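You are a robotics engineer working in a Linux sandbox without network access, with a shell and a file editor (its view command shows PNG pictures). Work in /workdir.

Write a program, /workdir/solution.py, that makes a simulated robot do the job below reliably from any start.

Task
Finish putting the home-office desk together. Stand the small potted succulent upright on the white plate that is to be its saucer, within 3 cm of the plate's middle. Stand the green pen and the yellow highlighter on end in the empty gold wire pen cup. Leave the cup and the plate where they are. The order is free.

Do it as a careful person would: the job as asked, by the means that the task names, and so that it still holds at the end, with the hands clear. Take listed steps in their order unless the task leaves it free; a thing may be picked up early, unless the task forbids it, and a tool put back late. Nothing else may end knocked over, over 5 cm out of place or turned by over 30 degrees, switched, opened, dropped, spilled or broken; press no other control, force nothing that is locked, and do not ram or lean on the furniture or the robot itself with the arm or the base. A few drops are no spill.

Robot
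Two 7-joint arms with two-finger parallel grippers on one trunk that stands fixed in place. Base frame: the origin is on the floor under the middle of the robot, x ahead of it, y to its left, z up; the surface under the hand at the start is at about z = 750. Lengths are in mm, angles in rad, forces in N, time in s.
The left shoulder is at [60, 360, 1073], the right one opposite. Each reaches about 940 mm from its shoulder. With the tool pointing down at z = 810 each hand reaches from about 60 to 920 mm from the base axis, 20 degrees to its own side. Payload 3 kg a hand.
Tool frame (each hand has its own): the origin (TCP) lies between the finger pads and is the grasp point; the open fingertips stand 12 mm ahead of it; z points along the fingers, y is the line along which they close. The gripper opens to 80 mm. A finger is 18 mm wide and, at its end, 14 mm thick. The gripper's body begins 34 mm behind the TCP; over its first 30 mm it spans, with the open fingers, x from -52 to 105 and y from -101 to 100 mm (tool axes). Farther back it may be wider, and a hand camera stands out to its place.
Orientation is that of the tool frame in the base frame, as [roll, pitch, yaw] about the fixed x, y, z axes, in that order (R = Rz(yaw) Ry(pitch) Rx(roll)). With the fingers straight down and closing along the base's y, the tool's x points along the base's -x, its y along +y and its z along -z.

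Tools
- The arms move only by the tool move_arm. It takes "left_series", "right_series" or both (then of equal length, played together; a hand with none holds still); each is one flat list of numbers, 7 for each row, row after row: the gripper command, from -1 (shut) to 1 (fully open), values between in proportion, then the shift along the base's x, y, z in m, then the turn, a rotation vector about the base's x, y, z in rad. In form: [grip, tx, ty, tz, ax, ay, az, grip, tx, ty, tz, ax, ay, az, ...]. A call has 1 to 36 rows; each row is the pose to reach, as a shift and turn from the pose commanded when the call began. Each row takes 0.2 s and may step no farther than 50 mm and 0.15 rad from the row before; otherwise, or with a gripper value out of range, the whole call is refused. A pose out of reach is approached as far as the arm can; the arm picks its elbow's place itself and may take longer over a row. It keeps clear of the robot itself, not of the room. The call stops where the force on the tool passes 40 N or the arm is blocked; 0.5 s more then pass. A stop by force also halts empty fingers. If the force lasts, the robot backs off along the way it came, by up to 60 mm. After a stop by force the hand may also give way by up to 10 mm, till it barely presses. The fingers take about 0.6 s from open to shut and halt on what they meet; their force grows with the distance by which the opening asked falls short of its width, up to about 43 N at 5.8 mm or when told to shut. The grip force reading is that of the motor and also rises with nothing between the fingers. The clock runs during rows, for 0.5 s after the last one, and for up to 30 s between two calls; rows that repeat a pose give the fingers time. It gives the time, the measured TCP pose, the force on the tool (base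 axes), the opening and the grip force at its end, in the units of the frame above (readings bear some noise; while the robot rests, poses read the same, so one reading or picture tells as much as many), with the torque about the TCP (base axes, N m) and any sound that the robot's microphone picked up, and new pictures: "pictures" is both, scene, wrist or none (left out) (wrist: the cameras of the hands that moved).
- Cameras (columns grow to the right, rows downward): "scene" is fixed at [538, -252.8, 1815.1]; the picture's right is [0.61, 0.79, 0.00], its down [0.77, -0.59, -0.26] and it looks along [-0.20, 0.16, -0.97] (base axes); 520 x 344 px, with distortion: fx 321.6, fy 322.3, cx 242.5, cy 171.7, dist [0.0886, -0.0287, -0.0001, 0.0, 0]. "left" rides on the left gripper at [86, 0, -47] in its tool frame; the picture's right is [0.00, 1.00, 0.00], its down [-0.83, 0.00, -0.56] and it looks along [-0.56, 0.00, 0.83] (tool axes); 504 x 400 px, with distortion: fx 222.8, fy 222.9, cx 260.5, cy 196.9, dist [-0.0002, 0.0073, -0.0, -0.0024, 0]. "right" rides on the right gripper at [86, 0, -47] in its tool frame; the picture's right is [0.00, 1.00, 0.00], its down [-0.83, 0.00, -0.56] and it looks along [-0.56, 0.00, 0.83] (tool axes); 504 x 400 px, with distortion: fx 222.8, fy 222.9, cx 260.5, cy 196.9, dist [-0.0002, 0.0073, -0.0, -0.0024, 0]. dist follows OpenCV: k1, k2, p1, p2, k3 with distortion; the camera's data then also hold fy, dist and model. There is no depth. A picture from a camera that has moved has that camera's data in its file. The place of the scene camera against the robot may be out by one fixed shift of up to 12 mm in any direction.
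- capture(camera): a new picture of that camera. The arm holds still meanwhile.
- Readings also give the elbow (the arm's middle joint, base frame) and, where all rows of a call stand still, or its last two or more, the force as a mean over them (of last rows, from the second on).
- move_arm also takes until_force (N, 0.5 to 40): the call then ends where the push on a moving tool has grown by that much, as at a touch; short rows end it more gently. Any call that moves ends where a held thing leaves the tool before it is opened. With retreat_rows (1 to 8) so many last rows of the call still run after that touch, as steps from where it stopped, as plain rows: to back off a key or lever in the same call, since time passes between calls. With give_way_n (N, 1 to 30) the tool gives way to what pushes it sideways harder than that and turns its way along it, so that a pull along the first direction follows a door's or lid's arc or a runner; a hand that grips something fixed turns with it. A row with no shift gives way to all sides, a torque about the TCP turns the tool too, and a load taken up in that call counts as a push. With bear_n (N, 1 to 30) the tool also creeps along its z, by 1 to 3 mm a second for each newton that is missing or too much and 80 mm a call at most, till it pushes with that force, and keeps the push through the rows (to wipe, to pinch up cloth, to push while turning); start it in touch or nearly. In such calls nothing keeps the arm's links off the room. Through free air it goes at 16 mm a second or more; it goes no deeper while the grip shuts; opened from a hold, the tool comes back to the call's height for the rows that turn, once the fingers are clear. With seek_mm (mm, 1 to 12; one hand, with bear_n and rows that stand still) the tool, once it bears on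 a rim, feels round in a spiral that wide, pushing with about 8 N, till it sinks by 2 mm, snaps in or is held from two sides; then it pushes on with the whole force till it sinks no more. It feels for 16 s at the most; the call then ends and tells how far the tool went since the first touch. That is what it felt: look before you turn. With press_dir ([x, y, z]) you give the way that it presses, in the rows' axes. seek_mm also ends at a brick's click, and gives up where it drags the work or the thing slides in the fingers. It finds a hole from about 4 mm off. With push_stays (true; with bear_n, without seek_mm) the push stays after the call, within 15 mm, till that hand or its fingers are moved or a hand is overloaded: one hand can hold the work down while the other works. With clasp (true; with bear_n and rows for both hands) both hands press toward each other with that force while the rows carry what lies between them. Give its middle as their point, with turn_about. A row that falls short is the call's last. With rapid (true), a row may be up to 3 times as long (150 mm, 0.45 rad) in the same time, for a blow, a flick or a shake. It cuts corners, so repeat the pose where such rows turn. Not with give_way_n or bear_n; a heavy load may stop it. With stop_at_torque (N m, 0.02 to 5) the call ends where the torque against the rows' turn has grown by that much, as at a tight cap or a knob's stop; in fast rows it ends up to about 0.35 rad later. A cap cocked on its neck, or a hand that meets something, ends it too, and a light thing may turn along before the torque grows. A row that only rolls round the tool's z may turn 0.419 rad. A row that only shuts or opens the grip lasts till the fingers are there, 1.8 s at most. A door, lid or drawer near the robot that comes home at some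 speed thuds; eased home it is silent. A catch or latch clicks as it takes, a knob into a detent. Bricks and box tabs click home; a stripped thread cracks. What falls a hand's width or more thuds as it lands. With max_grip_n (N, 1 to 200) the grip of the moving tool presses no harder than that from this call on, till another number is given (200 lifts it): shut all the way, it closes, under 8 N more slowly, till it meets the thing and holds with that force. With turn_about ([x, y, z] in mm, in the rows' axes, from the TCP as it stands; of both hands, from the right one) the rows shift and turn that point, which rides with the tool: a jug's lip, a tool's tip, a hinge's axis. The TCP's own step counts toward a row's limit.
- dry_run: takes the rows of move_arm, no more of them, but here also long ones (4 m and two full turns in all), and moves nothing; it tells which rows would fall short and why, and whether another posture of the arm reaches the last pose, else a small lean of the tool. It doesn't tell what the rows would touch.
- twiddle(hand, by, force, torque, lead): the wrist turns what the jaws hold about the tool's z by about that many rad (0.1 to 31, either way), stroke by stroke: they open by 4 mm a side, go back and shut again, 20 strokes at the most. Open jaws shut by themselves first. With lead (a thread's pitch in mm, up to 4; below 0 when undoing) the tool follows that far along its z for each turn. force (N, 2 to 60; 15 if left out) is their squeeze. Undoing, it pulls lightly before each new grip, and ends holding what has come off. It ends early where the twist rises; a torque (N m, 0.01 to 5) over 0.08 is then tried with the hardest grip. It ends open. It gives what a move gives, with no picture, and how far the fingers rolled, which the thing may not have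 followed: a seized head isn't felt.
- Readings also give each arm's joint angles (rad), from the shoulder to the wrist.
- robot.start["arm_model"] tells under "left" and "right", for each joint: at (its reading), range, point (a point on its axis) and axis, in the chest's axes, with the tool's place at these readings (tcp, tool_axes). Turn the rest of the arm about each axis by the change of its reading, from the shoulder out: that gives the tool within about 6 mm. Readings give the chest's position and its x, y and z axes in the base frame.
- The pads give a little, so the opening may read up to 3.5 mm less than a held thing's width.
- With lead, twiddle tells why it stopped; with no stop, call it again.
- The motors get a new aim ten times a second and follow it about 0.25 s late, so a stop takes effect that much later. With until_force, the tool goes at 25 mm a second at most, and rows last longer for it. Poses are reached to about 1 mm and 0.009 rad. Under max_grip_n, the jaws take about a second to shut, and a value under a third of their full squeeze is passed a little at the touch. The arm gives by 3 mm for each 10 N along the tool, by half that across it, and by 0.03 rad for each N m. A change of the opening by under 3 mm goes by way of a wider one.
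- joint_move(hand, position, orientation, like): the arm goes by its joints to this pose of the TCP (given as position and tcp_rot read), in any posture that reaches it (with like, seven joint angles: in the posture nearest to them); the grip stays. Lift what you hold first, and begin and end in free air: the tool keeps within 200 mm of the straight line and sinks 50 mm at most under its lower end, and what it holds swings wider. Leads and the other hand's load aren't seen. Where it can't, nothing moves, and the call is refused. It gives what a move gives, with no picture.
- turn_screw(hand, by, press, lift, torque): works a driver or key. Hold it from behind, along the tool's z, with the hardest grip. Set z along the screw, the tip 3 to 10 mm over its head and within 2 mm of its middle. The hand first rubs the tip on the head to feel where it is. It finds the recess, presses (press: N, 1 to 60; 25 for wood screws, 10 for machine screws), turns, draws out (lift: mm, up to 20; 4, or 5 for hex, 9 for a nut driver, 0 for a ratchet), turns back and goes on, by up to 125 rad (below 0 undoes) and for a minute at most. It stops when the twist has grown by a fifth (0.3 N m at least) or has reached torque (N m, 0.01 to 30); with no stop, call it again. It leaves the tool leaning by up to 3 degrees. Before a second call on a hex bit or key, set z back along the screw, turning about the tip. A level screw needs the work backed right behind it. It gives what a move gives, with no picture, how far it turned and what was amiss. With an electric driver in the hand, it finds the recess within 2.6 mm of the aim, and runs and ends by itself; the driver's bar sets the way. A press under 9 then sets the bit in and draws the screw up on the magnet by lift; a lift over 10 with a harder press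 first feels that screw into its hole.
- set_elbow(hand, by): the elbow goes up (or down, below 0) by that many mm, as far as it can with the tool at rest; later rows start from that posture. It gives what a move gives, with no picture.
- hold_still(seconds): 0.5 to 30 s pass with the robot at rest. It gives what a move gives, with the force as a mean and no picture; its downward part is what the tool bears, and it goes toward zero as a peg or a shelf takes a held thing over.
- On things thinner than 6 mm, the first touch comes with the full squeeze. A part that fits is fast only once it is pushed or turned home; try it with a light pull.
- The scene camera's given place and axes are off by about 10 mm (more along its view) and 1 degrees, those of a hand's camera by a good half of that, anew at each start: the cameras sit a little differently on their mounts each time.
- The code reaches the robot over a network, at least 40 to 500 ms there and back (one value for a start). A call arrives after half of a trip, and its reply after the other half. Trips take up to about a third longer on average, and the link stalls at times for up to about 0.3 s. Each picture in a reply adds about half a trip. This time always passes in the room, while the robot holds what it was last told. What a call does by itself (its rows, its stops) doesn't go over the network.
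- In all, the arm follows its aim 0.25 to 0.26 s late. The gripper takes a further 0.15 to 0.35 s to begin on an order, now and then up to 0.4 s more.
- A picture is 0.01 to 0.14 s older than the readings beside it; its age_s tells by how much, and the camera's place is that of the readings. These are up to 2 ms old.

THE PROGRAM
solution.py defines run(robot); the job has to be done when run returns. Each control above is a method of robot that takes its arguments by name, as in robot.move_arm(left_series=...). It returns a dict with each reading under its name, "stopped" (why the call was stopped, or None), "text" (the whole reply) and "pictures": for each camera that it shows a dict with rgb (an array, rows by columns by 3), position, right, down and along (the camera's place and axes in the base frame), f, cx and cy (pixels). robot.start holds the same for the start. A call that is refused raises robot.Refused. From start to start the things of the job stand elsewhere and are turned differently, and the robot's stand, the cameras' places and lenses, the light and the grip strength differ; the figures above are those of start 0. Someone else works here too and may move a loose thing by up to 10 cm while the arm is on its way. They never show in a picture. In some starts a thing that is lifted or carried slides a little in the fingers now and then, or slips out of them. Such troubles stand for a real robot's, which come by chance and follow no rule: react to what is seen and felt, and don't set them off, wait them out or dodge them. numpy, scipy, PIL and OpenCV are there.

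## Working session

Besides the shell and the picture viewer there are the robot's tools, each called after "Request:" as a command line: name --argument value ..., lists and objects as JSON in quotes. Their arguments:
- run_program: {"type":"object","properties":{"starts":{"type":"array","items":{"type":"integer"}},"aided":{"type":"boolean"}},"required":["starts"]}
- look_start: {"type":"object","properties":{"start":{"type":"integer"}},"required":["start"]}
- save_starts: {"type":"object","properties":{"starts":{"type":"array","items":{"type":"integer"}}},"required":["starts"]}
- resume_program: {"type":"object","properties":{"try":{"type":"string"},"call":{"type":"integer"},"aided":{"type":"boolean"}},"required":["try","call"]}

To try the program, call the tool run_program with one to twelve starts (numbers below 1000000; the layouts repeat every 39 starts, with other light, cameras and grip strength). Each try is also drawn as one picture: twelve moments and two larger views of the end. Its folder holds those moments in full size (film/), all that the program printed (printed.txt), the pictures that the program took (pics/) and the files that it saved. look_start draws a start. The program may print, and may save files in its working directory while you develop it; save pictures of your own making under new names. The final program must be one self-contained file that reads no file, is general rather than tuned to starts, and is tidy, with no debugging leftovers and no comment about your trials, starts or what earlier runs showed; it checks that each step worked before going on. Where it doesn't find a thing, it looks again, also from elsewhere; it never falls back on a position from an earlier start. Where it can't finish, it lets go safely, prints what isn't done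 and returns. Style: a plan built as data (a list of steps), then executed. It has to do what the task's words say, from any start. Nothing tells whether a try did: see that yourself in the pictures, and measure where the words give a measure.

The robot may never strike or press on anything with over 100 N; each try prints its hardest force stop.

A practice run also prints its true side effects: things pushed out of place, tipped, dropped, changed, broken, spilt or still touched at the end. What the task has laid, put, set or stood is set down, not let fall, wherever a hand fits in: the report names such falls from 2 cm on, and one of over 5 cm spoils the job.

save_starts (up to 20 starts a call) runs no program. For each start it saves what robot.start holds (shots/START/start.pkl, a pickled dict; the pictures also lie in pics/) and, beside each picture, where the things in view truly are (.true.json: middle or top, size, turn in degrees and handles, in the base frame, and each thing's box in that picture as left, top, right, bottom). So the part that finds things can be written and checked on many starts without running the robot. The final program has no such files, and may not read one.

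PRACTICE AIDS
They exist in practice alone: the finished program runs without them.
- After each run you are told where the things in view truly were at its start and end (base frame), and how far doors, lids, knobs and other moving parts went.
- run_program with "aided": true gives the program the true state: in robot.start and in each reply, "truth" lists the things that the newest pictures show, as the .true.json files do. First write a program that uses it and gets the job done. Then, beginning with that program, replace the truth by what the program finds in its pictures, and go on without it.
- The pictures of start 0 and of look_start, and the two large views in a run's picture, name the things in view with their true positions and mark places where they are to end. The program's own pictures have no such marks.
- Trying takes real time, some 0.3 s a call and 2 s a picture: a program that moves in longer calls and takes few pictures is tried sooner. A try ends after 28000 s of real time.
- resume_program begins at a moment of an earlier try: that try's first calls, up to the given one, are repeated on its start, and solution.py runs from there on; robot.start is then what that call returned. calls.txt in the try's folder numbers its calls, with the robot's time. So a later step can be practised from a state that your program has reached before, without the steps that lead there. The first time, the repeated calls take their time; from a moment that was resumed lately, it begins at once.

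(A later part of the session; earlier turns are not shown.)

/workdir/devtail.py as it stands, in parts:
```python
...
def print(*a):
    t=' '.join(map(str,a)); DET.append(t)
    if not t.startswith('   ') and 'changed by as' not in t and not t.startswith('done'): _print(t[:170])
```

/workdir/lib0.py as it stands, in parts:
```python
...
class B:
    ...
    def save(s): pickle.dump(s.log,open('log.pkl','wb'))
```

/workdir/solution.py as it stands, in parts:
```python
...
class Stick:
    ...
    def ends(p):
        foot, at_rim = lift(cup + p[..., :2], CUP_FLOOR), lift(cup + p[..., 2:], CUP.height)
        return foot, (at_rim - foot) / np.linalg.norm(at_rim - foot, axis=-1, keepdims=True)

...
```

View /workdir/runs/026_start91/film.png

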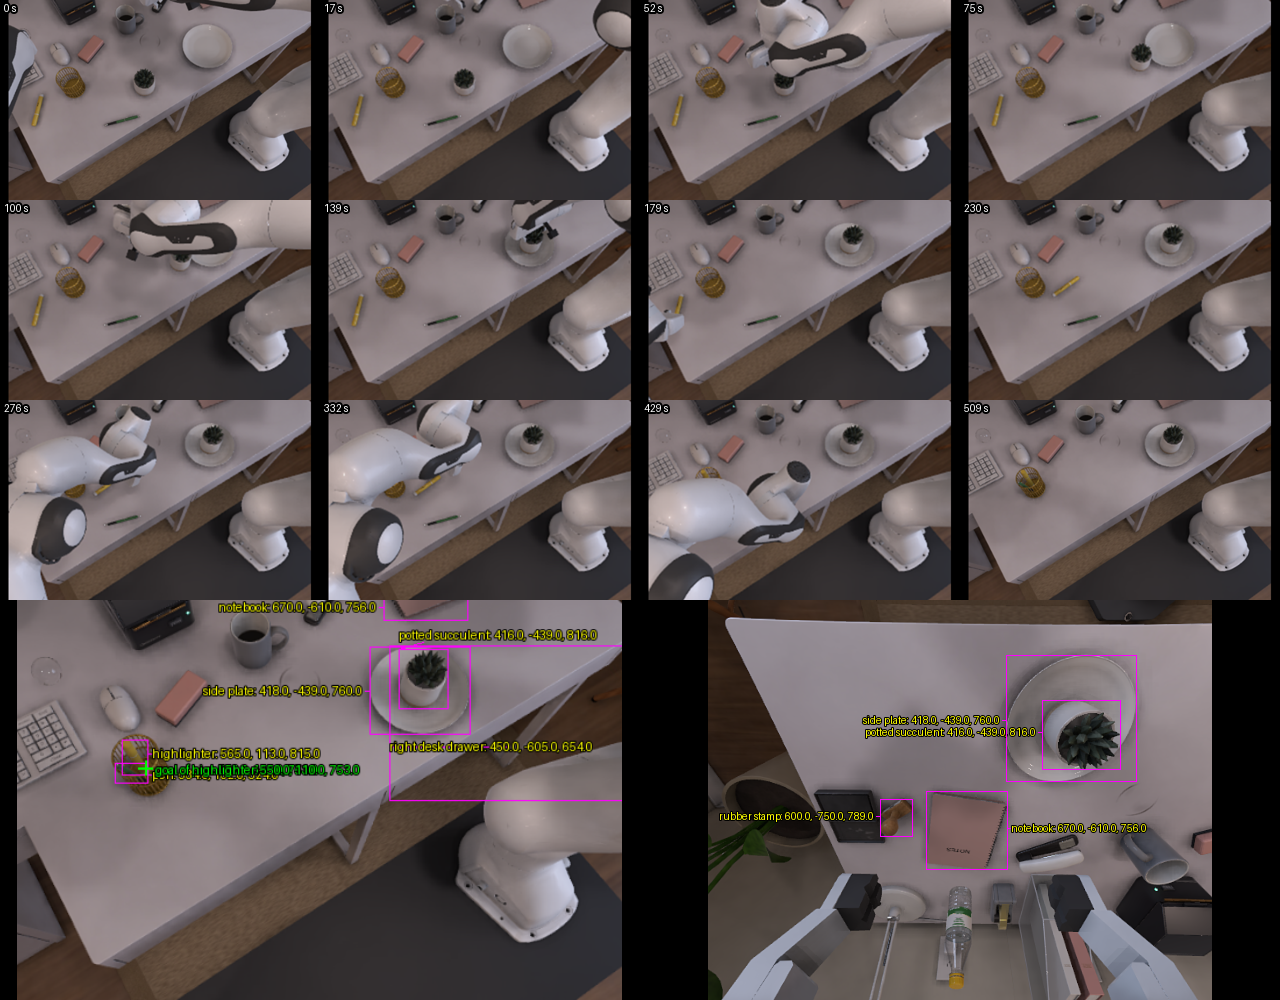

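Request:
run_program --starts '[26,27,28,29,30,31,32,33,34,35,36,37]'

```text
start 26: the program ran to its end; ended at 348 s after 124 calls; force stops 0; side effects: none; picture: runs/027_start26/film.png
truly, at the start (base frame, mm): potted succulent middle [485.0, -172.0, 810.0], turned -84.0 degrees; side plate middle [424.0, -467.0, 760.0], turned 177.0 degrees; pen middle [382.0, -36.0, 755.0], turned 65.0 degrees; pen cup top [550.0, 110.0, 753.0], turned -90.0 degrees; highlighter middle [384.0, 221.0, 758.0], turned -101.0 degrees; pen cup middle [550.0, 110.0, 801.0], turned -90.0 degrees; number pad clear key middle [674.0, 241.0, 761.0], slid to -0.0 (shut 0.0, open 2.0); number pad plus key middle [694.0, 212.0, 761.0], slid to -0.0 (shut 0.0, open 2.0); number pad dot key middle [694.0, 231.0, 761.0], slid to -0.0 (shut 0.0, open 2.0); number pad zero key middle [694.0, 260.0, 761.0], slid to -0.0 (shut 0.0, open 2.0); mouse middle [710.0, 90.0, 766.0], turned -90.0 degrees; number pad dash key middle [715.0, 212.0, 761.0], slid to -0.0 (shut 0.0, open 2.0); number pad three key middle [715.0, 231.0, 761.0], slid to -0.0 (shut 0.0, open 2.0); right arrow key middle [674.0, 306.0, 761.0], slid to -0.0 (shut 0.0, open 2.0); number pad two key middle [715.0, 251.0, 761.0], slid to -0.0 (shut 0.0, open 2.0); mug middle [670.0, -220.0, 797.0], turned -120.0 degrees
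truly, at the end (base frame, mm): potted succulent middle [423.0, -469.0, 816.0], turned -83.0 degrees; side plate middle [424.0, -467.0, 760.0], turned 177.0 degrees; pen middle [535.0, 131.0, 823.0], turned -64.0 degrees; pen cup top [550.0, 110.0, 753.0], turned -90.0 degrees; highlighter middle [564.0, 110.0, 815.0], turned -86.0 degrees; rubber stamp middle [600.0, -750.0, 789.0], turned -55.0 degrees; notebook middle [670.0, -610.0, 756.0], turned -99.0 degrees; ctrl key middle [674.0, 548.0, 761.0], slid to -0.0 (shut 0.0, open 2.0); alt key middle [674.0, 523.0, 761.0], slid to -0.0 (shut 0.0, open 2.0); shift key middle [694.0, 538.0, 761.0], slid to -0.0 (shut 0.0, open 2.0); space key middle [674.0, 458.0, 761.0], slid to -0.0 (shut 0.0, open 2.0); x key middle [694.0, 487.0, 761.0], slid to -0.0 (shut 0.0, open 2.0)
truly, parts that move: number pad clear key slides from 0 (shut) to 2 (open) mm: -0 at the start, -0 to -0 on the way, -0 at the end; number pad plus key slides from 0 (shut) to 2 (open) mm: -0 at the start, -0 to -0 on the way, -0 at the end; number pad dot key slides from 0 (shut) to 2 (open) mm: -0 at the start, -0 to -0 on the way, -0 at the end; number pad zero key slides from 0 (shut) to 2 (open) mm: -0 at the start, -0 to -0 on the way, -0 at the end; number pad dash key slides from 0 (shut) to 2 (open) mm: -0 at the start, -0 to -0 on the way, -0 at the end; number pad three key slides from 0 (shut) to 2 (open) mm: -0 at the start, -0 to -0 on the way, -0 at the end; right arrow key slides from 0 (shut) to 2 (open) mm: -0 at the start, -0 to -0 on the way, -0 at the end; number pad two key slides from 0 (shut) to 2 (open) mm: -0 at the start, -0 to -0 on the way, -0 at the end
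stand the succulent on the plate: the succulent has been moved
done: stand the succulent on the plate
done: stand the highlighter in the cup
done: stand the pen in the cup

start 27: the program ran to its end; ended at 332 s after 106 calls; force stops 0; side effects: none; picture: runs/027_start27/film.png
truly, at the start (base frame, mm): potted succulent middle [468.0, -135.0, 810.0], turned -132.0 degrees; side plate middle [342.0, -371.0, 760.0], turned 39.0 degrees; pen middle [307.0, 97.0, 755.0], turned -46.0 degrees; pen cup top [500.0, 210.0, 753.0], turned -90.0 degrees; highlighter middle [516.0, 350.0, 758.0], turned 14.0 degrees; stapler arm middle [666.0, -311.0, 791.0], turned to -0.0 degrees (shut 0.0, open 9.0); pen cup middle [500.0, 210.0, 801.0], turned -90.0 degrees; mug middle [620.0, -120.0, 797.0], turned -120.0 degrees; planner middle [889.0, -252.0, 870.0], turned -90.0 degrees; diary middle [889.0, -292.0, 870.0], turned -90.0 degrees; stapler middle [665.0, -310.0, 766.0], turned -62.0 degrees; magazine file middle [890.0, -280.0, 900.0], turned -90.0 degrees; mouse middle [660.0, 190.0, 766.0], turned -90.0 degrees; whiteboard eraser middle [610.0, 75.0, 764.0], turned -66.0 degrees; left mouse button middle [690.0, 203.0, 767.0], slid to -0.0 (shut 0.0, open 1.0); right mouse button middle [690.0, 177.0, 767.0], slid to -0.0 (shut 0.0, open 1.0)
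truly, at the end (base frame, mm): potted succulent middle [347.0, -373.0, 816.0], turned -132.0 degrees; side plate middle [342.0, -371.0, 760.0], turned 39.0 degrees; pen middle [499.0, 238.0, 824.0], turned 80.0 degrees; pen cup top [500.0, 210.0, 753.0], turned -90.0 degrees; highlighter middle [516.0, 215.0, 815.0], turned -85.0 degrees; rubber stamp middle [550.0, -650.0, 789.0], turned -55.0 degrees; ink pad middle [575.0, -750.0, 758.0], turned -90.0 degrees; alt key middle [624.0, 623.0, 761.0], slid to -0.0 (shut 0.0, open 2.0); space key middle [624.0, 557.0, 761.0], slid to -0.0 (shut 0.0, open 2.0); ctrl key middle [624.0, 648.0, 761.0], slid to -0.0 (shut 0.0, open 2.0); notebook middle [620.0, -510.0, 756.0], turned -99.0 degrees; z key middle [645.0, 606.0, 761.0], slid to -0.0 (shut 0.0, open 2.0); x key middle [645.0, 587.0, 761.0], slid to -0.0 (shut 0.0, open 2.0); c key middle [645.0, 567.0, 761.0], slid to -0.0 (shut 0.0, open 2.0); shift key middle [645.0, 638.0, 761.0], slid to -0.0 (shut 0.0, open 2.0); v key middle [645.0, 548.0, 761.0], slid to -0.0 (shut 0.0, open 2.0)
truly, parts that move: stapler arm turns from 0 (shut) to 9 (open) degrees: -0 at the start, -0 to -0 on the way, -0 at the end; left mouse button slides from 0 (shut) to 1 (open) mm: -0 at the start, -0 to -0 on the way, -0 at the end; right mouse button slides from 0 (shut) to 1 (open) mm: -0 at the start, -0 to -0 on the way, -0 at the end; number pad plus key slides from 0 (shut) to 2 (open) mm: -0 at the start, -0 to -0 on the way, -0 at the end; number pad clear key slides from 0 (shut) to 2 (open) mm: -0 at the start, -0 to -0 on the way, -0 at the end; number pad dot key slides from 0 (shut) to 2 (open) mm: -0 at the start, -0 to -0 on the way, -0 at the end; label feed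 button slides from 0 (shut) to 2 (open) mm: -0 at the start, -0 to -0 on the way, -0 at the end; alt key slides from 0 (shut) to 2 (open) mm: -0 at the start, -0 to -0 on the way, -0 at the end
done: stand the succulent on the plate
done: stand the highlighter in the cup
done: stand the pen in the cup

start 28: the program ran to its end; ended at 336 s after 124 calls; force stops 0; side effects: none; picture: runs/027_start28/film.png
truly, at the start (base frame, mm): potted succulent middle [587.0, -134.0, 810.0], turned 15.0 degrees; side plate middle [471.0, -353.0, 760.0], turned -127.0 degrees; pen middle [473.0, -56.0, 755.0], turned 93.0 degrees; pen cup top [600.0, 110.0, 753.0], turned -90.0 degrees; highlighter middle [414.0, 132.0, 758.0], turned 25.0 degrees; mug middle [720.0, -220.0, 797.0], turned -120.0 degrees; pen cup middle [600.0, 110.0, 801.0], turned -90.0 degrees; stapler arm middle [766.0, -411.0, 791.0], turned to -0.0 degrees (shut 0.0, open 9.0); number pad clear key middle [724.0, 241.0, 761.0], slid to -0.0 (shut 0.0, open 2.0); number pad plus key middle [744.0, 212.0, 761.0], slid to -0.0 (shut 0.0, open 2.0); number pad dot key middle [744.0, 231.0, 761.0], slid to -0.0 (shut 0.0, open 2.0); number pad dash key middle [765.0, 212.0, 761.0], slid to -0.0 (shut 0.0, open 2.0); number pad zero key middle [744.0, 260.0, 761.0], slid to -0.0 (shut 0.0, open 2.0); mouse middle [760.0, 90.0, 766.0], turned -90.0 degrees; number pad three key middle [765.0, 231.0, 761.0], slid to -0.0 (shut 0.0, open 2.0); stapler middle [765.0, -410.0, 766.0], turned -62.0 degrees
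truly, at the end (base frame, mm): potted succulent middle [470.0, -354.0, 816.0], turned 12.0 degrees; side plate middle [471.0, -353.0, 760.0], turned -127.0 degrees; pen middle [589.0, 130.0, 822.0], turned -59.0 degrees; pen cup top [600.0, 110.0, 753.0], turned -90.0 degrees; highlighter middle [619.0, 111.0, 815.0], turned -94.0 degrees; rubber stamp middle [650.0, -750.0, 789.0], turned -55.0 degrees; right desk drawer middle [500.0, -604.0, 654.0], slid to 0.0 (shut 0.0, open 320.0)
truly, parts that move: stapler arm turns from 0 (shut) to 9 (open) degrees: -0 at the start, -0 to -0 on the way, -0 at the end; number pad clear key slides from 0 (shut) to 2 (open) mm: -0 at the start, -0 to -0 on the way, -0 at the end; number pad plus key slides from 0 (shut) to 2 (open) mm: -0 at the start, -0 to -0 on the way, -0 at the end; number pad dot key slides from 0 (shut) to 2 (open) mm: -0 at the start, -0 to -0 on the way, -0 at the end; number pad dash key slides from 0 (shut) to 2 (open) mm: -0 at the start, -0 to -0 on the way, -0 at the end; number pad zero key slides from 0 (shut) to 2 (open) mm: -0 at the start, -0 to -0 on the way, -0 at the end; number pad three key slides from 0 (shut) to 2 (open) mm: -0 at the start, -0 to -0 on the way, -0 at the end; right arrow key slides from 0 (shut) to 2 (open) mm: -0 at the start, -0 to -0 on the way, -0 at the end
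stand the succulent on the plate: the succulent has been moved
done: stand the succulent on the plate
done: stand the highlighter in the cup
done: stand the pen in the cup

start 29: the program ran to its end; ended at 376 s after 131 calls; force stops 0; side effects: none; picture: runs/027_start29/film.png
truly, at the start (base frame, mm): potted succulent middle [545.0, -131.0, 810.0], turned 164.0 degrees; side plate middle [416.0, -420.0, 760.0], turned -89.0 degrees; pen middle [410.0, 48.0, 755.0], turned -49.0 degrees; pen cup top [550.0, 160.0, 753.0], turned -90.0 degrees; highlighter middle [406.0, 305.0, 758.0], turned -48.0 degrees; pen cup middle [550.0, 160.0, 801.0], turned -90.0 degrees; mouse middle [710.0, 140.0, 766.0], turned -90.0 degrees; number pad plus key middle [695.0, 262.0, 761.0], slid to -0.0 (shut 0.0, open 2.0); left mouse button middle [740.0, 153.0, 767.0], slid to -0.0 (shut 0.0, open 1.0); number pad dash key middle [715.0, 262.0, 761.0], slid to -0.0 (shut 0.0, open 2.0); number pad dot key middle [695.0, 281.0, 761.0], slid to -0.0 (shut 0.0, open 2.0); right mouse button middle [740.0, 126.0, 767.0], slid to -0.0 (shut 0.0, open 1.0); number pad clear key middle [674.0, 291.0, 761.0], slid to -0.0 (shut 0.0, open 2.0); number pad three key middle [715.0, 281.0, 761.0], slid to -0.0 (shut 0.0, open 2.0); number pad star key middle [736.0, 262.0, 761.0], slid to -0.0 (shut 0.0, open 2.0); number pad six key middle [736.0, 281.0, 761.0], slid to -0.0 (shut 0.0, open 2.0)
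truly, at the end (base frame, mm): potted succulent middle [412.0, -421.0, 816.0], turned 162.0 degrees; side plate middle [416.0, -420.0, 760.0], turned -89.0 degrees; pen middle [535.0, 182.0, 823.0], turned 110.0 degrees; pen cup top [550.0, 160.0, 753.0], turned -90.0 degrees; highlighter middle [567.0, 162.0, 815.0], turned -85.0 degrees; rubber stamp middle [600.0, -700.0, 789.0], turned -55.0 degrees; ctrl key middle [674.0, 598.0, 761.0], slid to -0.0 (shut 0.0, open 2.0); alt key middle [674.0, 573.0, 761.0], slid to -0.0 (shut 0.0, open 2.0); notebook middle [670.0, -560.0, 756.0], turned -99.0 degrees; space key middle [674.0, 507.0, 761.0], slid to -0.0 (shut 0.0, open 2.0); right desk drawer middle [450.0, -555.0, 654.0], slid to 0.0 (shut 0.0, open 320.0); ink pad middle [625.0, -800.0, 758.0], turned -90.0 degrees; shift key middle [695.0, 588.0, 761.0], slid to -0.0 (shut 0.0, open 2.0); z key middle [695.0, 556.0, 761.0], slid to -0.0 (shut 0.0, open 2.0); x key middle [695.0, 537.0, 761.0], slid to -0.0 (shut 0.0, open 2.0); c key middle [695.0, 517.0, 761.0], slid to -0.0 (shut 0.0, open 2.0)
truly, parts that move: number pad plus key slides from 0 (shut) to 2 (open) mm: -0 at the start, -0 to -0 on the way, -0 at the end; left mouse button slides from 0 (shut) to 1 (open) mm: -0 at the start, -0 to -0 on the way, -0 at the end; number pad dash key slides from 0 (shut) to 2 (open) mm: -0 at the start, -0 to -0 on the way, -0 at the end; number pad dot key slides from 0 (shut) to 2 (open) mm: -0 at the start, -0 to -0 on the way, -0 at the end; right mouse button slides from 0 (shut) to 1 (open) mm: -0 at the start, -0 to -0 on the way, -0 at the end; number pad clear key slides from 0 (shut) to 2 (open) mm: -0 at the start, -0 to -0 on the way, -0 at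 the end; number pad three key slides from 0 (shut) to 2 (open) mm: -0 at the start, -0 to -0 on the way, -0 at the end; number pad star key slides from 0 (shut) to 2 (open) mm: -0 at the start, -0 to -0 on the way, -0 at the end
stand the succulent on the plate: right hand: stopped in row 8 (right hand): the held thing left the tool; the commanded pose is now the measured one
done: stand the succulent on the plate
done: stand the highlighter in the cup
done: stand the pen in the cup

start 30: the program ran to its end; ended at 283 s after 107 calls; force stops 0; side effects: none; picture: runs/027_start30/film.png
truly, at the start (base frame, mm): potted succulent middle [306.0, -60.0, 810.0], turned -5.0 degrees; side plate middle [358.0, -287.0, 760.0], turned -21.0 degrees; pen middle [309.0, 65.0, 755.0], turned -156.0 degrees; pen cup top [500.0, 160.0, 753.0], turned -90.0 degrees; highlighter middle [521.0, 340.0, 758.0], turned 38.0 degrees; mug middle [620.0, -170.0, 797.0], turned -120.0 degrees; right arrow key middle [624.0, 356.0, 761.0], slid to -0.0 (shut 0.0, open 2.0); down arrow key middle [624.0, 376.0, 761.0], slid to -0.0 (shut 0.0, open 2.0); number pad clear key middle [624.0, 291.0, 761.0], slid to -0.0 (shut 0.0, open 2.0); up arrow key middle [624.0, 395.0, 761.0], slid to -0.0 (shut 0.0, open 2.0); right shift key middle [645.0, 359.0, 761.0], slid to -0.0 (shut 0.0, open 2.0); number pad zero key middle [645.0, 310.0, 761.0], slid to -0.0 (shut 0.0, open 2.0); pen cup middle [500.0, 160.0, 801.0], turned -90.0 degrees; left arrow key middle [624.0, 415.0, 761.0], slid to -0.0 (shut 0.0, open 2.0); slash key middle [645.0, 381.0, 761.0], slid to -0.0 (shut 0.0, open 2.0); number pad dot key middle [645.0, 281.0, 761.0], slid to -0.0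 (shut 0.0, open 2.0)
truly, at the end (base frame, mm): potted succulent middle [362.0, -288.0, 816.0], turned -5.0 degrees; side plate middle [358.0, -287.0, 760.0], turned -21.0 degrees; pen middle [499.0, 133.0, 824.0], turned 99.0 degrees; pen cup top [500.0, 160.0, 753.0], turned -90.0 degrees; highlighter middle [514.0, 162.0, 815.0], turned -85.0 degrees; rubber stamp middle [550.0, -700.0, 789.0], turned -55.0 degrees; ctrl key middle [624.0, 598.0, 761.0], slid to -0.0 (shut 0.0, open 2.0); alt key middle [624.0, 573.0, 761.0], slid to -0.0 (shut 0.0, open 2.0); notebook middle [620.0, -560.0, 756.0], turned -99.0 degrees; space key middle [624.0, 507.0, 761.0], slid to -0.0 (shut 0.0, open 2.0); shift key middle [645.0, 588.0, 761.0], slid to -0.0 (shut 0.0, open 2.0); z key middle [645.0, 556.0, 761.0], slid to -0.0 (shut 0.0, open 2.0); x key middle [645.0, 537.0, 761.0], slid to -0.0 (shut 0.0, open 2.0); c key middle [645.0, 517.0, 761.0], slid to -0.0 (shut 0.0, open 2.0); ink pad middle [575.0, -800.0, 758.0], turned -90.0 degrees; v key middle [645.0, 498.0, 761.0], slid to -0.0 (shut 0.0, open 2.0)
truly, parts that move: right arrow key slides from 0 (shut) to 2 (open) mm: -0 at the start, -0 to -0 on the way, -0 at the end; down arrow key slides from 0 (shut) to 2 (open) mm: -0 at the start, -0 to -0 on the way, -0 at the end; number pad clear key slides from 0 (shut) to 2 (open) mm: -0 at the start, -0 to -0 on the way, -0 at the end; up arrow key slides from 0 (shut) to 2 (open) mm: -0 at the start, -0 to -0 on the way, -0 at the end; right shift key slides from 0 (shut) to 2 (open) mm: -0 at the start, -0 to -0 on the way, -0 at the end; number pad zero key slides from 0 (shut) to 2 (open) mm: -0 at the start, -0 to -0 on the way, -0 at the end;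 left arrow key slides from 0 (shut) to 2 (open) mm: -0 at the start, -0 to -0 on the way, -0 at the end; slash key slides from 0 (shut) to 2 (open) mm: -0 at the start, -0 to -0 on the way, -0 at the end
done: stand the succulent on the plate
done: stand the highlighter in the cup
done: stand the pen in the cup

start 31: the program ran to its end; ended at 290 s after 104 calls; force stops 0; side effects: none; picture: runs/027_start31/film.png
truly, at the start (base frame, mm): potted succulent middle [357.0, -117.0, 810.0], turned -168.0 degrees; side plate middle [388.0, -431.0, 760.0], turned -75.0 degrees; pen middle [453.0, 80.0, 755.0], turned 178.0 degrees; pen cup top [550.0, 160.0, 753.0], turned -90.0 degrees; highlighter middle [582.0, 319.0, 758.0], turned 73.0 degrees; pen cup middle [550.0, 160.0, 801.0], turned -90.0 degrees; mug middle [670.0, -170.0, 797.0], turned -120.0 degrees; stapler arm middle [716.0, -361.0, 791.0], turned to -0.0 degrees (shut 0.0, open 9.0); number pad clear key middle [674.0, 291.0, 761.0], slid to -0.0 (shut 0.0, open 2.0); number pad plus key middle [695.0, 262.0, 761.0], slid to -0.0 (shut 0.0, open 2.0); number pad dot key middle [695.0, 281.0, 761.0], slid to -0.0 (shut 0.0, open 2.0); mouse middle [710.0, 140.0, 766.0], turned -90.0 degrees; number pad dash key middle [715.0, 262.0, 761.0], slid to -0.0 (shut 0.0, open 2.0); number pad zero key middle [695.0, 310.0, 761.0], slid to -0.0 (shut 0.0, open 2.0); number pad three key middle [715.0, 281.0, 761.0], slid to -0.0 (shut 0.0, open 2.0); left mouse button middle [740.0, 153.0, 767.0], slid to -0.0 (shut 0.0, open 1.0)
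truly, at the end (base frame, mm): potted succulent middle [382.0, -434.0, 816.0], turned -168.0 degrees; side plate middle [388.0, -431.0, 760.0], turned -75.0 degrees; pen middle [562.0, 183.0, 823.0], turned 65.0 degrees; pen cup top [550.0, 160.0, 753.0], turned -90.0 degrees; highlighter middle [542.0, 151.0, 812.0], turned -168.0 degrees; rubber stamp middle [600.0, -700.0, 789.0], turned -55.0 degrees; ctrl key middle [674.0, 598.0, 761.0], slid to -0.0 (shut 0.0, open 2.0); alt key middle [674.0, 573.0, 761.0], slid to -0.0 (shut 0.0, open 2.0); notebook middle [670.0, -560.0, 756.0], turned -99.0 degrees; space key middle [674.0, 507.0, 761.0], slid to -0.0 (shut 0.0, open 2.0); right desk drawer middle [450.0, -555.0, 654.0], slid to 0.0 (shut 0.0, open 320.0); ink pad middle [625.0, -800.0, 758.0], turned -90.0 degrees; shift key middle [695.0, 588.0, 761.0], slid to -0.0 (shut 0.0, open 2.0); x key middle [695.0, 537.0, 761.0], slid to -0.0 (shut 0.0, open 2.0); c key middle [695.0, 517.0, 761.0], slid to -0.0 (shut 0.0, open 2.0); v key middle [695.0, 498.0, 761.0], slid to -0.0 (shut 0.0, open 2.0)
truly, parts that move: stapler arm turns from 0 (shut) to 9 (open) degrees: -0 at the start, -0 to -0 on the way, -0 at the end; number pad clear key slides from 0 (shut) to 2 (open) mm: -0 at the start, -0 to -0 on the way, -0 at the end; number pad plus key slides from 0 (shut) to 2 (open) mm: -0 at the start, -0 to -0 on the way, -0 at the end; number pad dot key slides from 0 (shut) to 2 (open) mm: -0 at the start, -0 to -0 on the way, -0 at the end; number pad dash key slides from 0 (shut) to 2 (open) mm: -0 at the start, -0 to -0 on the way, -0 at the end; number pad zero key slides from 0 (shut) to 2 (open) mm: -0 at the start, -0 to -0 on the way, -0 at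 the end; number pad three key slides from 0 (shut) to 2 (open) mm: -0 at the start, -0 to -0 on the way, -0 at the end; left mouse button slides from 0 (shut) to 1 (open) mm: -0 at the start, -0 to -0 on the way, -0 at the end
stand the highlighter in the cup: the yellow highlighter is not in the fingers
done: stand the succulent on the plate
done: stand the highlighter in the cup
done: stand the pen in the cup

start 32: the program ran to its end; ended at 367 s after 126 calls; force stops 0; side effects: none; picture: runs/027_start32/film.png
truly, at the start (base frame, mm): potted succulent middle [494.0, -132.0, 810.0], turned 165.0 degrees; side plate middle [364.0, -357.0, 760.0], turned 51.0 degrees; pen middle [300.0, -61.0, 755.0], turned -16.0 degrees; pen cup top [500.0, 110.0, 753.0], turned -90.0 degrees; highlighter middle [372.0, 175.0, 758.0], turned 39.0 degrees; mouse wheel middle [690.0, 90.0, 772.0], turned to 0.1 degrees (shut 0.0, open 90.0); left mouse button middle [690.0, 103.0, 767.0], slid to -0.0 (shut 0.0, open 1.0); mouse middle [660.0, 90.0, 766.0], turned -90.0 degrees; right mouse button middle [690.0, 77.0, 767.0], slid to -0.0 (shut 0.0, open 1.0); mug middle [620.0, -220.0, 797.0], turned -120.0 degrees; number pad dash key middle [665.0, 212.0, 761.0], slid to -0.0 (shut 0.0, open 2.0); number pad plus key middle [644.0, 212.0, 761.0], slid to -0.0 (shut 0.0, open 2.0); number pad star key middle [685.0, 212.0, 761.0], slid to -0.0 (shut 0.0, open 2.0); number pad slash key middle [706.0, 212.0, 761.0], slid to -0.0 (shut 0.0, open 2.0); number pad three key middle [665.0, 231.0, 761.0], slid to -0.0 (shut 0.0, open 2.0); number pad dot key middle [644.0, 231.0, 761.0], slid to -0.0 (shut 0.0, open 2.0)
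truly, at the end (base frame, mm): potted succulent middle [364.0, -360.0, 816.0], turned 164.0 degrees; side plate middle [364.0, -357.0, 760.0], turned 51.0 degrees; pen middle [485.0, 132.0, 823.0], turned 116.0 degrees; pen cup top [500.0, 110.0, 753.0], turned -90.0 degrees; highlighter middle [516.0, 109.0, 815.0], turned 86.0 degrees; rubber stamp middle [550.0, -750.0, 789.0], turned -55.0 degrees; notebook middle [620.0, -610.0, 756.0], turned -99.0 degrees; ctrl key middle [624.0, 548.0, 761.0], slid to -0.0 (shut 0.0, open 2.0); alt key middle [624.0, 523.0, 761.0], slid to -0.0 (shut 0.0, open 2.0); shift key middle [644.0, 538.0, 761.0], slid to -0.0 (shut 0.0, open 2.0); space key middle [624.0, 458.0, 761.0], slid to -0.0 (shut 0.0, open 2.0); caps key middle [665.0, 543.0, 761.0], slid to -0.0 (shut 0.0, open 2.0); c key middle [644.0, 467.0, 761.0], slid to -0.0 (shut 0.0, open 2.0); s key middle [665.0, 497.0, 761.0], slid to -0.0 (shut 0.0, open 2.0); v key middle [644.0, 448.0, 761.0], slid to -0.0 (shut 0.0, open 2.0); tab key middle [685.0, 545.0, 761.0], slid to -0.0 (shut 0.0, open 2.0)
truly, parts that move: mouse wheel turns from 0 (shut) to 90 (open) degrees: 0.1 at the start, 0.1 to 0.1 on the way, 0.1 at the end; left mouse button slides from 0 (shut) to 1 (open) mm: -0 at the start, -0 to -0 on the way, -0 at the end; right mouse button slides from 0 (shut) to 1 (open) mm: -0 at the start, -0 to -0 on the way, -0 at the end; number pad dash key slides from 0 (shut) to 2 (open) mm: -0 at the start, -0 to -0 on the way, -0 at the end; number pad plus key slides from 0 (shut) to 2 (open) mm: -0 at the start, -0 to -0 on the way, -0 at the end; number pad star key slides from 0 (shut) to 2 (open) mm: -0 at the start, -0 to -0 on the way, -0 at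 the end; number pad slash key slides from 0 (shut) to 2 (open) mm: -0 at the start, -0 to -0 on the way, -0 at the end; number pad three key slides from 0 (shut) to 2 (open) mm: -0 at the start, -0 to -0 on the way, -0 at the end
stand the succulent on the plate: the succulent has been moved
done: stand the succulent on the plate
done: stand the highlighter in the cup
done: stand the pen in the cup

start 33: the program ran to its end; ended at 305 s after 106 calls; force stops 0; side effects: none; picture: runs/027_start33/film.png
truly, at the start (base frame, mm): potted succulent middle [541.0, -273.0, 810.0], turned -126.0 degrees; side plate middle [448.0, -477.0, 760.0], turned 114.0 degrees; pen middle [362.0, 7.0, 755.0], turned -110.0 degrees; pen cup top [600.0, 160.0, 753.0], turned -90.0 degrees; highlighter middle [597.0, 321.0, 758.0], turned -61.0 degrees; pen cup middle [600.0, 160.0, 801.0], turned -90.0 degrees; mouse middle [760.0, 140.0, 766.0], turned -90.0 degrees; whiteboard eraser middle [710.0, 25.0, 764.0], turned -66.0 degrees; number pad clear key middle [724.0, 291.0, 761.0], slid to -0.0 (shut 0.0, open 2.0); number pad plus key middle [745.0, 262.0, 761.0], slid to -0.0 (shut 0.0, open 2.0); number pad dot key middle [745.0, 281.0, 761.0], slid to -0.0 (shut 0.0, open 2.0); left mouse button middle [790.0, 153.0, 767.0], slid to -0.0 (shut 0.0, open 1.0); right mouse button middle [790.0, 126.0, 767.0], slid to -0.0 (shut 0.0, open 1.0); number pad dash key middle [765.0, 262.0, 761.0], slid to -0.0 (shut 0.0, open 2.0); mug middle [720.0, -170.0, 797.0], turned -120.0 degrees; number pad zero key middle [745.0, 310.0, 761.0], slid to -0.0 (shut 0.0, open 2.0)
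truly, at the end (base frame, mm): potted succulent middle [446.0, -481.0, 816.0], turned -126.0 degrees; side plate middle [448.0, -477.0, 760.0], turned 114.0 degrees; pen middle [586.0, 181.0, 823.0], turned -70.0 degrees; pen cup top [600.0, 160.0, 753.0], turned -90.0 degrees; highlighter middle [616.0, 160.0, 815.0], turned -94.0 degrees; rubber stamp middle [650.0, -700.0, 789.0], turned -55.0 degrees; right desk drawer middle [500.0, -555.0, 654.0], slid to 0.0 (shut 0.0, open 320.0)
truly, parts that move: number pad clear key slides from 0 (shut) to 2 (open) mm: -0 at the start, -0 to -0 on the way, -0 at the end; number pad plus key slides from 0 (shut) to 2 (open) mm: -0 at the start, -0 to -0 on the way, -0 at the end; number pad dot key slides from 0 (shut) to 2 (open) mm: -0 at the start, -0 to -0 on the way, -0 at the end; left mouse button slides from 0 (shut) to 1 (open) mm: -0 at the start, -0 to -0 on the way, -0 at the end; right mouse button slides from 0 (shut) to 1 (open) mm: -0 at the start, -0 to -0 on the way, -0 at the end; number pad dash key slides from 0 (shut) to 2 (open) mm: -0 at the start, -0 to -0 on the way, -0 at the end; number pad zero key slides from 0 (shut) to 2 (open) mm: -0 at the start, -0 to -0 on the way, -0 at the end; right arrow key slides from 0 (shut) to 2 (open) mm: -0 at the start, -0 to -0 on the way, -0 at the end
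done: stand the succulent on the plate
done: stand the highlighter in the cup
done: stand the pen in the cup

start 34: the program ran to its end; ended at 540 s after 203 calls; force stops 0; side effects: none; picture: runs/027_start34/film.png
truly, at the start (base frame, mm): potted succulent middle [404.0, -88.0, 810.0], turned -79.0 degrees; side plate middle [395.0, -336.0, 760.0], turned 29.0 degrees; pen middle [417.0, 111.0, 755.0], turned -131.0 degrees; pen cup top [550.0, 210.0, 753.0], turned -90.0 degrees; highlighter middle [373.0, 371.0, 758.0], turned 84.0 degrees; mug middle [670.0, -120.0, 797.0], turned -120.0 degrees; pen cup middle [550.0, 210.0, 801.0], turned -90.0 degrees; stapler arm middle [716.0, -311.0, 791.0], turned to -0.0 degrees (shut 0.0, open 9.0); number pad clear key middle [674.0, 341.0, 761.0], slid to -0.0 (shut 0.0, open 2.0); stapler middle [715.0, -310.0, 766.0], turned -62.0 degrees; right arrow key middle [674.0, 406.0, 761.0], slid to -0.0 (shut 0.0, open 2.0); planner middle [939.0, -252.0, 870.0], turned -90.0 degrees; number pad dot key middle [694.0, 331.0, 761.0], slid to -0.0 (shut 0.0, open 2.0); down arrow key middle [674.0, 426.0, 761.0], slid to -0.0 (shut 0.0, open 2.0); number pad plus key middle [694.0, 312.0, 761.0], slid to -0.0 (shut 0.0, open 2.0); label feed button middle [808.0, 2.0, 790.0], slid to -0.0 (shut 0.0, open 2.0)
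truly, at the end (base frame, mm): potted succulent middle [391.0, -338.0, 816.0], turned -79.0 degrees; side plate middle [395.0, -336.0, 760.0], turned 29.0 degrees; pen middle [553.0, 183.0, 824.0], turned 93.0 degrees; pen cup top [550.0, 210.0, 753.0], turned -90.0 degrees; highlighter middle [569.0, 209.0, 815.0], turned -95.0 degrees; rubber stamp middle [600.0, -650.0, 789.0], turned -55.0 degrees; ink pad middle [625.0, -750.0, 758.0], turned -90.0 degrees; alt key middle [674.0, 623.0, 761.0], slid to -0.0 (shut 0.0, open 2.0); space key middle [674.0, 558.0, 761.0], slid to -0.0 (shut 0.0, open 2.0); ctrl key middle [674.0, 648.0, 761.0], slid to -0.0 (shut 0.0, open 2.0); notebook middle [670.0, -510.0, 756.0], turned -99.0 degrees; print key middle [674.0, 489.0, 761.0], slid to -0.0 (shut 0.0, open 2.0); c key middle [694.0, 567.0, 761.0], slid to -0.0 (shut 0.0, open 2.0); shift key middle [694.0, 638.0, 761.0], slid to -0.0 (shut 0.0, open 2.0); v key middle [694.0, 548.0, 761.0], slid to -0.0 (shut 0.0, open 2.0); b key middle [694.0, 528.0, 761.0], slid to -0.0 (shut 0.0, open 2.0)
truly, parts that move: stapler arm turns from 0 (shut) to 9 (open) degrees: -0 at the start, -0 to -0 on the way, -0 at the end; number pad clear key slides from 0 (shut) to 2 (open) mm: -0 at the start, -0 to -0 on the way, -0 at the end; right arrow key slides from 0 (shut) to 2 (open) mm: -0 at the start, -0 to -0 on the way, -0 at the end; number pad dot key slides from 0 (shut) to 2 (open) mm: -0 at the start, -0 to -0 on the way, -0 at the end; down arrow key slides from 0 (shut) to 2 (open) mm: -0 at the start, -0 to -0 on the way, -0 at the end; number pad plus key slides from 0 (shut) to 2 (open) mm: -0 at the start, -0 to -0 on the way, -0 at the end; label feed button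 slides from 0 (shut) to 2 (open) mm: -0 at the start, -0 to -0 on the way, -0 at the end; left mouse button slides from 0 (shut) to 1 (open) mm: -0 at the start, -0 to -0 on the way, -0 at the end
stand the highlighter in the cup: the yellow highlighter has been moved
stand the highlighter in the cup: left hand: stopped in row 6 (left hand): the held thing left the tool; the commanded pose is now the measured one
stand the pen in the cup: left hand: stopped in row 6 (left hand): the held thing left the tool; the commanded pose is now the measured one
stand the pen in the cup: left hand: stopped in row 13 (left hand): the held thing left the tool; the commanded pose is now the measured one
done: stand the succulent on the plate
done: stand the highlighter in the cup
done: stand the pen in the cup

start 35: the program ran to its end; ended at 305 s after 112 calls; force stops 0; side effects: none; picture: runs/027_start35/film.png
truly, at the start (base frame, mm): potted succulent middle [675.0, -53.0, 810.0], turned -108.0 degrees; side plate middle [577.0, -336.0, 760.0], turned -118.0 degrees; pen middle [514.0, -144.0, 755.0], turned 13.0 degrees; pen cup top [700.0, 110.0, 753.0], turned -90.0 degrees; highlighter middle [499.0, 317.0, 758.0], turned 4.0 degrees; pen cup middle [700.0, 110.0, 801.0], turned -90.0 degrees; mug middle [820.0, -220.0, 797.0], turned -120.0 degrees; stapler arm middle [866.0, -411.0, 791.0], turned to -0.0 degrees (shut 0.0, open 9.0); number pad clear key middle [824.0, 241.0, 761.0], slid to -0.0 (shut 0.0, open 2.0); stapler middle [865.0, -410.0, 766.0], turned -62.0 degrees; whiteboard eraser middle [810.0, -25.0, 764.0], turned -66.0 degrees; number pad plus key middle [844.0, 212.0, 761.0], slid to -0.0 (shut 0.0, open 2.0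); number pad dot key middle [844.0, 231.0, 761.0], slid to -0.0 (shut 0.0, open 2.0); mouse middle [860.0, 90.0, 766.0], turned -90.0 degrees; right arrow key middle [824.0, 306.0, 761.0], slid to -0.0 (shut 0.0, open 2.0); number pad zero key middle [844.0, 260.0, 761.0], slid to -0.0 (shut 0.0, open 2.0)
truly, at the end (base frame, mm): potted succulent middle [575.0, -336.0, 816.0], turned -108.0 degrees; side plate middle [577.0, -336.0, 760.0], turned -118.0 degrees; pen middle [685.0, 131.0, 823.0], turned -69.0 degrees; pen cup top [700.0, 110.0, 753.0], turned -90.0 degrees; highlighter middle [714.0, 111.0, 815.0], turned -86.0 degrees
truly, parts that move: stapler arm turns from 0 (shut) to 9 (open) degrees: -0 at the start, -0 to -0 on the way, -0 at the end; number pad clear key slides from 0 (shut) to 2 (open) mm: -0 at the start, -0 to -0 on the way, -0 at the end; number pad plus key slides from 0 (shut) to 2 (open) mm: -0 at the start, -0 to -0 on the way, -0 at the end; number pad dot key slides from 0 (shut) to 2 (open) mm: -0 at the start, -0 to -0 on the way, -0 at the end; right arrow key slides from 0 (shut) to 2 (open) mm: -0 at the start, -0 to -0 on the way, -0 at the end; number pad zero key slides from 0 (shut) to 2 (open) mm: -0 at the start, -0 to -0 on the way, -0 at the end; right shift key slides from 0 (shut) to 2 (open) mm: -0 at the start, -0 to -0 on the way, -0 at the end; down arrow key slides from 0 (shut) to 2 (open) mm: -0 at the start, -0 to -0 on the way, -0 at the end
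done: stand the succulent on the plate
done: stand the highlighter in the cup
done: stand the pen in the cup

start 36: the program ran to its end; ended at 353 s after 135 calls; force stops 0; side effects: none; picture: runs/027_start36/film.png
truly, at the start (base frame, mm): potted succulent middle [534.0, -145.0, 810.0], turned -80.0 degrees; side plate middle [439.0, -398.0, 760.0], turned 173.0 degrees; pen middle [417.0, 7.0, 755.0], turned 174.0 degrees; pen cup top [600.0, 160.0, 753.0], turned -90.0 degrees; highlighter middle [537.0, 290.0, 758.0], turned 158.0 degrees; pen cup middle [600.0, 160.0, 801.0], turned -90.0 degrees; stapler arm middle [766.0, -361.0, 791.0], turned to -0.0 degrees (shut 0.0, open 9.0); number pad clear key middle [724.0, 291.0, 761.0], slid to -0.0 (shut 0.0, open 2.0); mouse middle [760.0, 140.0, 766.0], turned -90.0 degrees; number pad plus key middle [745.0, 262.0, 761.0], slid to -0.0 (shut 0.0, open 2.0); mug middle [720.0, -170.0, 797.0], turned -120.0 degrees; number pad dot key middle [745.0, 281.0, 761.0], slid to -0.0 (shut 0.0, open 2.0); stapler middle [765.0, -360.0, 766.0], turned -62.0 degrees; number pad dash key middle [765.0, 262.0, 761.0], slid to -0.0 (shut 0.0, open 2.0); whiteboard eraser middle [710.0, 25.0, 764.0], turned -66.0 degrees; number pad zero key middle [745.0, 310.0, 761.0], slid to -0.0 (shut 0.0, open 2.0)
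truly, at the end (base frame, mm): potted succulent middle [437.0, -397.0, 816.0], turned -80.0 degrees; side plate middle [439.0, -398.0, 760.0], turned 173.0 degrees; pen middle [584.0, 182.0, 824.0], turned -69.0 degrees; pen cup top [600.0, 160.0, 753.0], turned -90.0 degrees; highlighter middle [616.0, 160.0, 815.0], turned 95.0 degrees; rubber stamp middle [650.0, -700.0, 789.0], turned -55.0 degrees; right desk drawer middle [500.0, -555.0, 654.0], slid to 0.0 (shut 0.0, open 320.0)
truly, parts that move: stapler arm turns from 0 (shut) to 9 (open) degrees: -0 at the start, -0 to -0 on the way, -0 at the end; number pad clear key slides from 0 (shut) to 2 (open) mm: -0 at the start, -0 to -0 on the way, -0 at the end; number pad plus key slides from 0 (shut) to 2 (open) mm: -0 at the start, -0 to -0 on the way, -0 at the end; number pad dot key slides from 0 (shut) to 2 (open) mm: -0 at the start, -0 to -0 on the way, -0 at the end; number pad dash key slides from 0 (shut) to 2 (open) mm: -0 at the start, -0 to -0 on the way, -0 at the end; number pad zero key slides from 0 (shut) to 2 (open) mm: -0 at the start, -0 to -0 on the way, -0 at the end; right arrow key slides from 0 (shut) to 2 (open) mm: -0 at the start, -0 to -0 on the way, -0 at the end; down arrow key slides from 0 (shut) to 2 (open) mm: -0 at the start, -0 to -0 on the way, -0 at the end
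stand the highlighter in the cup: right hand: stopped in row 8 (right hand): the held thing left the tool; the commanded pose is now the measured one
done: stand the succulent on the plate
done: stand the highlighter in the cup
done: stand the pen in the cup

start 37: the program ran to its end; ended at 345 s after 133 calls; force stops 0; side effects: none; picture: runs/027_start37/film.png
truly, at the start (base frame, mm): potted succulent middle [379.0, -92.0, 810.0], turned -176.0 degrees; side plate middle [406.0, -325.0, 760.0], turned 87.0 degrees; pen middle [348.0, 107.0, 755.0], turned 115.0 degrees; pen cup top [550.0, 210.0, 753.0], turned -90.0 degrees; highlighter middle [571.0, 351.0, 758.0], turned 113.0 degrees; mug middle [670.0, -120.0, 797.0], turned -120.0 degrees; stapler arm middle [716.0, -311.0, 791.0], turned to -0.0 degrees (shut 0.0, open 9.0); stapler middle [715.0, -310.0, 766.0], turned -62.0 degrees; pen cup middle [550.0, 210.0, 801.0], turned -90.0 degrees; number pad clear key middle [674.0, 341.0, 761.0], slid to -0.0 (shut 0.0, open 2.0); right arrow key middle [674.0, 406.0, 761.0], slid to -0.0 (shut 0.0, open 2.0); down arrow key middle [674.0, 426.0, 761.0], slid to -0.0 (shut 0.0, open 2.0); number pad zero key middle [694.0, 360.0, 761.0], slid to -0.0 (shut 0.0, open 2.0); number pad dot key middle [694.0, 331.0, 761.0], slid to -0.0 (shut 0.0, open 2.0); number pad plus key middle [694.0, 312.0, 761.0], slid to -0.0 (shut 0.0, open 2.0); up arrow key middle [674.0, 445.0, 761.0], slid to -0.0 (shut 0.0, open 2.0)
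truly, at the end (base frame, mm): potted succulent middle [405.0, -328.0, 816.0], turned -176.0 degrees; side plate middle [406.0, -325.0, 760.0], turned 87.0 degrees; pen middle [537.0, 232.0, 823.0], turned -71.0 degrees; pen cup top [550.0, 210.0, 753.0], turned -90.0 degrees; highlighter middle [566.0, 208.0, 815.0], turned -86.0 degrees; rubber stamp middle [600.0, -650.0, 789.0], turned -55.0 degrees; ink pad middle [625.0, -750.0, 758.0], turned -90.0 degrees; space key middle [674.0, 558.0, 761.0], slid to -0.0 (shut 0.0, open 2.0); notebook middle [670.0, -510.0, 756.0], turned -99.0 degrees; print key middle [674.0, 489.0, 761.0], slid to -0.0 (shut 0.0, open 2.0); right desk drawer middle [450.0, -504.0, 654.0], slid to 0.0 (shut 0.0, open 320.0); b key middle [694.0, 528.0, 761.0], slid to -0.0 (shut 0.0, open 2.0); left arrow key middle [674.0, 465.0, 761.0], slid to -0.0 (shut 0.0, open 2.0); n key middle [694.0, 509.0, 761.0], slid to -0.0 (shut 0.0, open 2.0); m key middle [694.0, 489.0, 761.0], slid to -0.0 (shut 0.0, open 2.0); up arrow key middle [674.0, 445.0, 761.0], slid to -0.0 (shut 0.0, open 2.0)
truly, parts that move: stapler arm turns from 0 (shut) to 9 (open) degrees: -0 at the start, -0 to -0 on the way, -0 at the end; number pad clear key slides from 0 (shut) to 2 (open) mm: -0 at the start, -0 to -0 on the way, -0 at the end; right arrow key slides from 0 (shut) to 2 (open) mm: -0 at the start, -0 to -0 on the way, -0 at the end; down arrow key slides from 0 (shut) to 2 (open) mm: -0 at the start, -0 to -0 on the way, -0 at the end; number pad zero key slides from 0 (shut) to 2 (open) mm: -0 at the start, -0 to -0 on the way, -0 at the end; number pad dot key slides from 0 (shut) to 2 (open) mm: -0 at the start, -0 to -0 on the way, -0 at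 the end; number pad plus key slides from 0 (shut) to 2 (open) mm: -0 at the start, -0 to -0 on the way, -0 at the end; up arrow key slides from 0 (shut) to 2 (open) mm: -0 at the start, -0 to -0 on the way, -0 at the end
stand the pen in the cup: the green pen is not in the fingers
done: stand the succulent on the plate
done: stand the highlighter in the cup
done: stand the pen in the cup
```

```bash
cd /workdir && md5sum solution.py runs/027_start37/solution.py && python - <<'EOF'
import numpy as np, glob, cv2
from PIL import Image
pot={26:((423,-469),(424,-467)),27:((347,-373),(342,-371)),28:((470,-354),(471,-353)),29:((412,-421),(416,-420)),30:((362,-288),(358,-287)),31:((382,-434),(388,-431)),32:((364,-360),(364,-357)),33:((446,-481),(448,-477)),34:((391,-338),(395,-336)),35:((575,-336),(577,-336)),36:((437,-397),(439,-398)),37:((405,-328),(406,-325))}
print({s:round(float(np.hypot(a[0]-b[0],a[1]-b[1])),1) for s,(a,b) in pot.items()})
ims=[]
for s in pot:
    f=sorted(glob.glob(f'runs/027_start{s}/film/*.png'))[-1]
    im=cv2.resize(np.array(Image.open(f).convert('RGB')),(520,344)).copy()
    cv2.putText(im,str(s),(6,335),0,0.9,(255,255,0),2); ims.append(im)
Image.fromarray(np.vstack([np.hstack(ims[i:i+3]) for i in range(0,12,3)])).save('/tmp/ends.png')
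EOF
for s in 31 37; do echo $s; ls runs/027_start$s/pics | grep png | tr '\n' ' ' | cut -c1-900; echo; done
```

```text
d1c8bfc3a56b3d078b41b043b68ee78d  solution.py
d1c8bfc3a56b3d078b41b043b68ee78d  runs/027_start37/solution.py
{26: 2.2, 27: 5.4, 28: 1.4, 29: 4.1, 30: 4.1, 31: 6.7, 32: 3.0, 33: 4.5, 34: 4.5, 35: 2.0, 36: 2.2, 37: 3.2}
31
000_left.png 000_right.png 000_scene.png 002_left.png 005_left.png 009_right.png 012_right.png 016_left.png 020_right.png 025_right.png 027_right.png 030_right.png 035_right.png 043_left.png 047_right.png 052_left.png 054_left.png 057_left.png 059_left.png 061_left.png 067_left.png 069_left.png 077_left.png 081_right.png 085_left.png 087_left.png 089_left.png 094_left.png 096_left.png 098_left.png 101_left.png 103_left.png 107_left.png 110_left.png 113_left.png 120_left.png 123_right.png 127_left.png 129_left.png 131_left.png 

37
000_left.png 000_right.png 000_scene.png 002_left.png 005_left.png 009_right.png 012_right.png 016_left.png 020_right.png 025_left.png 027_left.png 030_left.png 035_left.png 043_left.png 047_right.png 052_left.png 054_left.png 057_left.png 059_left.png 061_left.png 067_left.png 069_left.png 073_left.png 079_left.png 083_right.png 087_left.png 089_left.png 091_left.png 095_left.png 097_left.png 099_left.png 101_left.png 104_left.png 111_left.png 114_right.png 118_left.png 120_left.png 122_left.png 126_left.png 128_left.png 130_left.png 132_left.png 134_left.png 139_left.png 141_left.png 145_left.png 150_left.png 154_right.png 158_left.png 160_left.png 162_left.png 
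```

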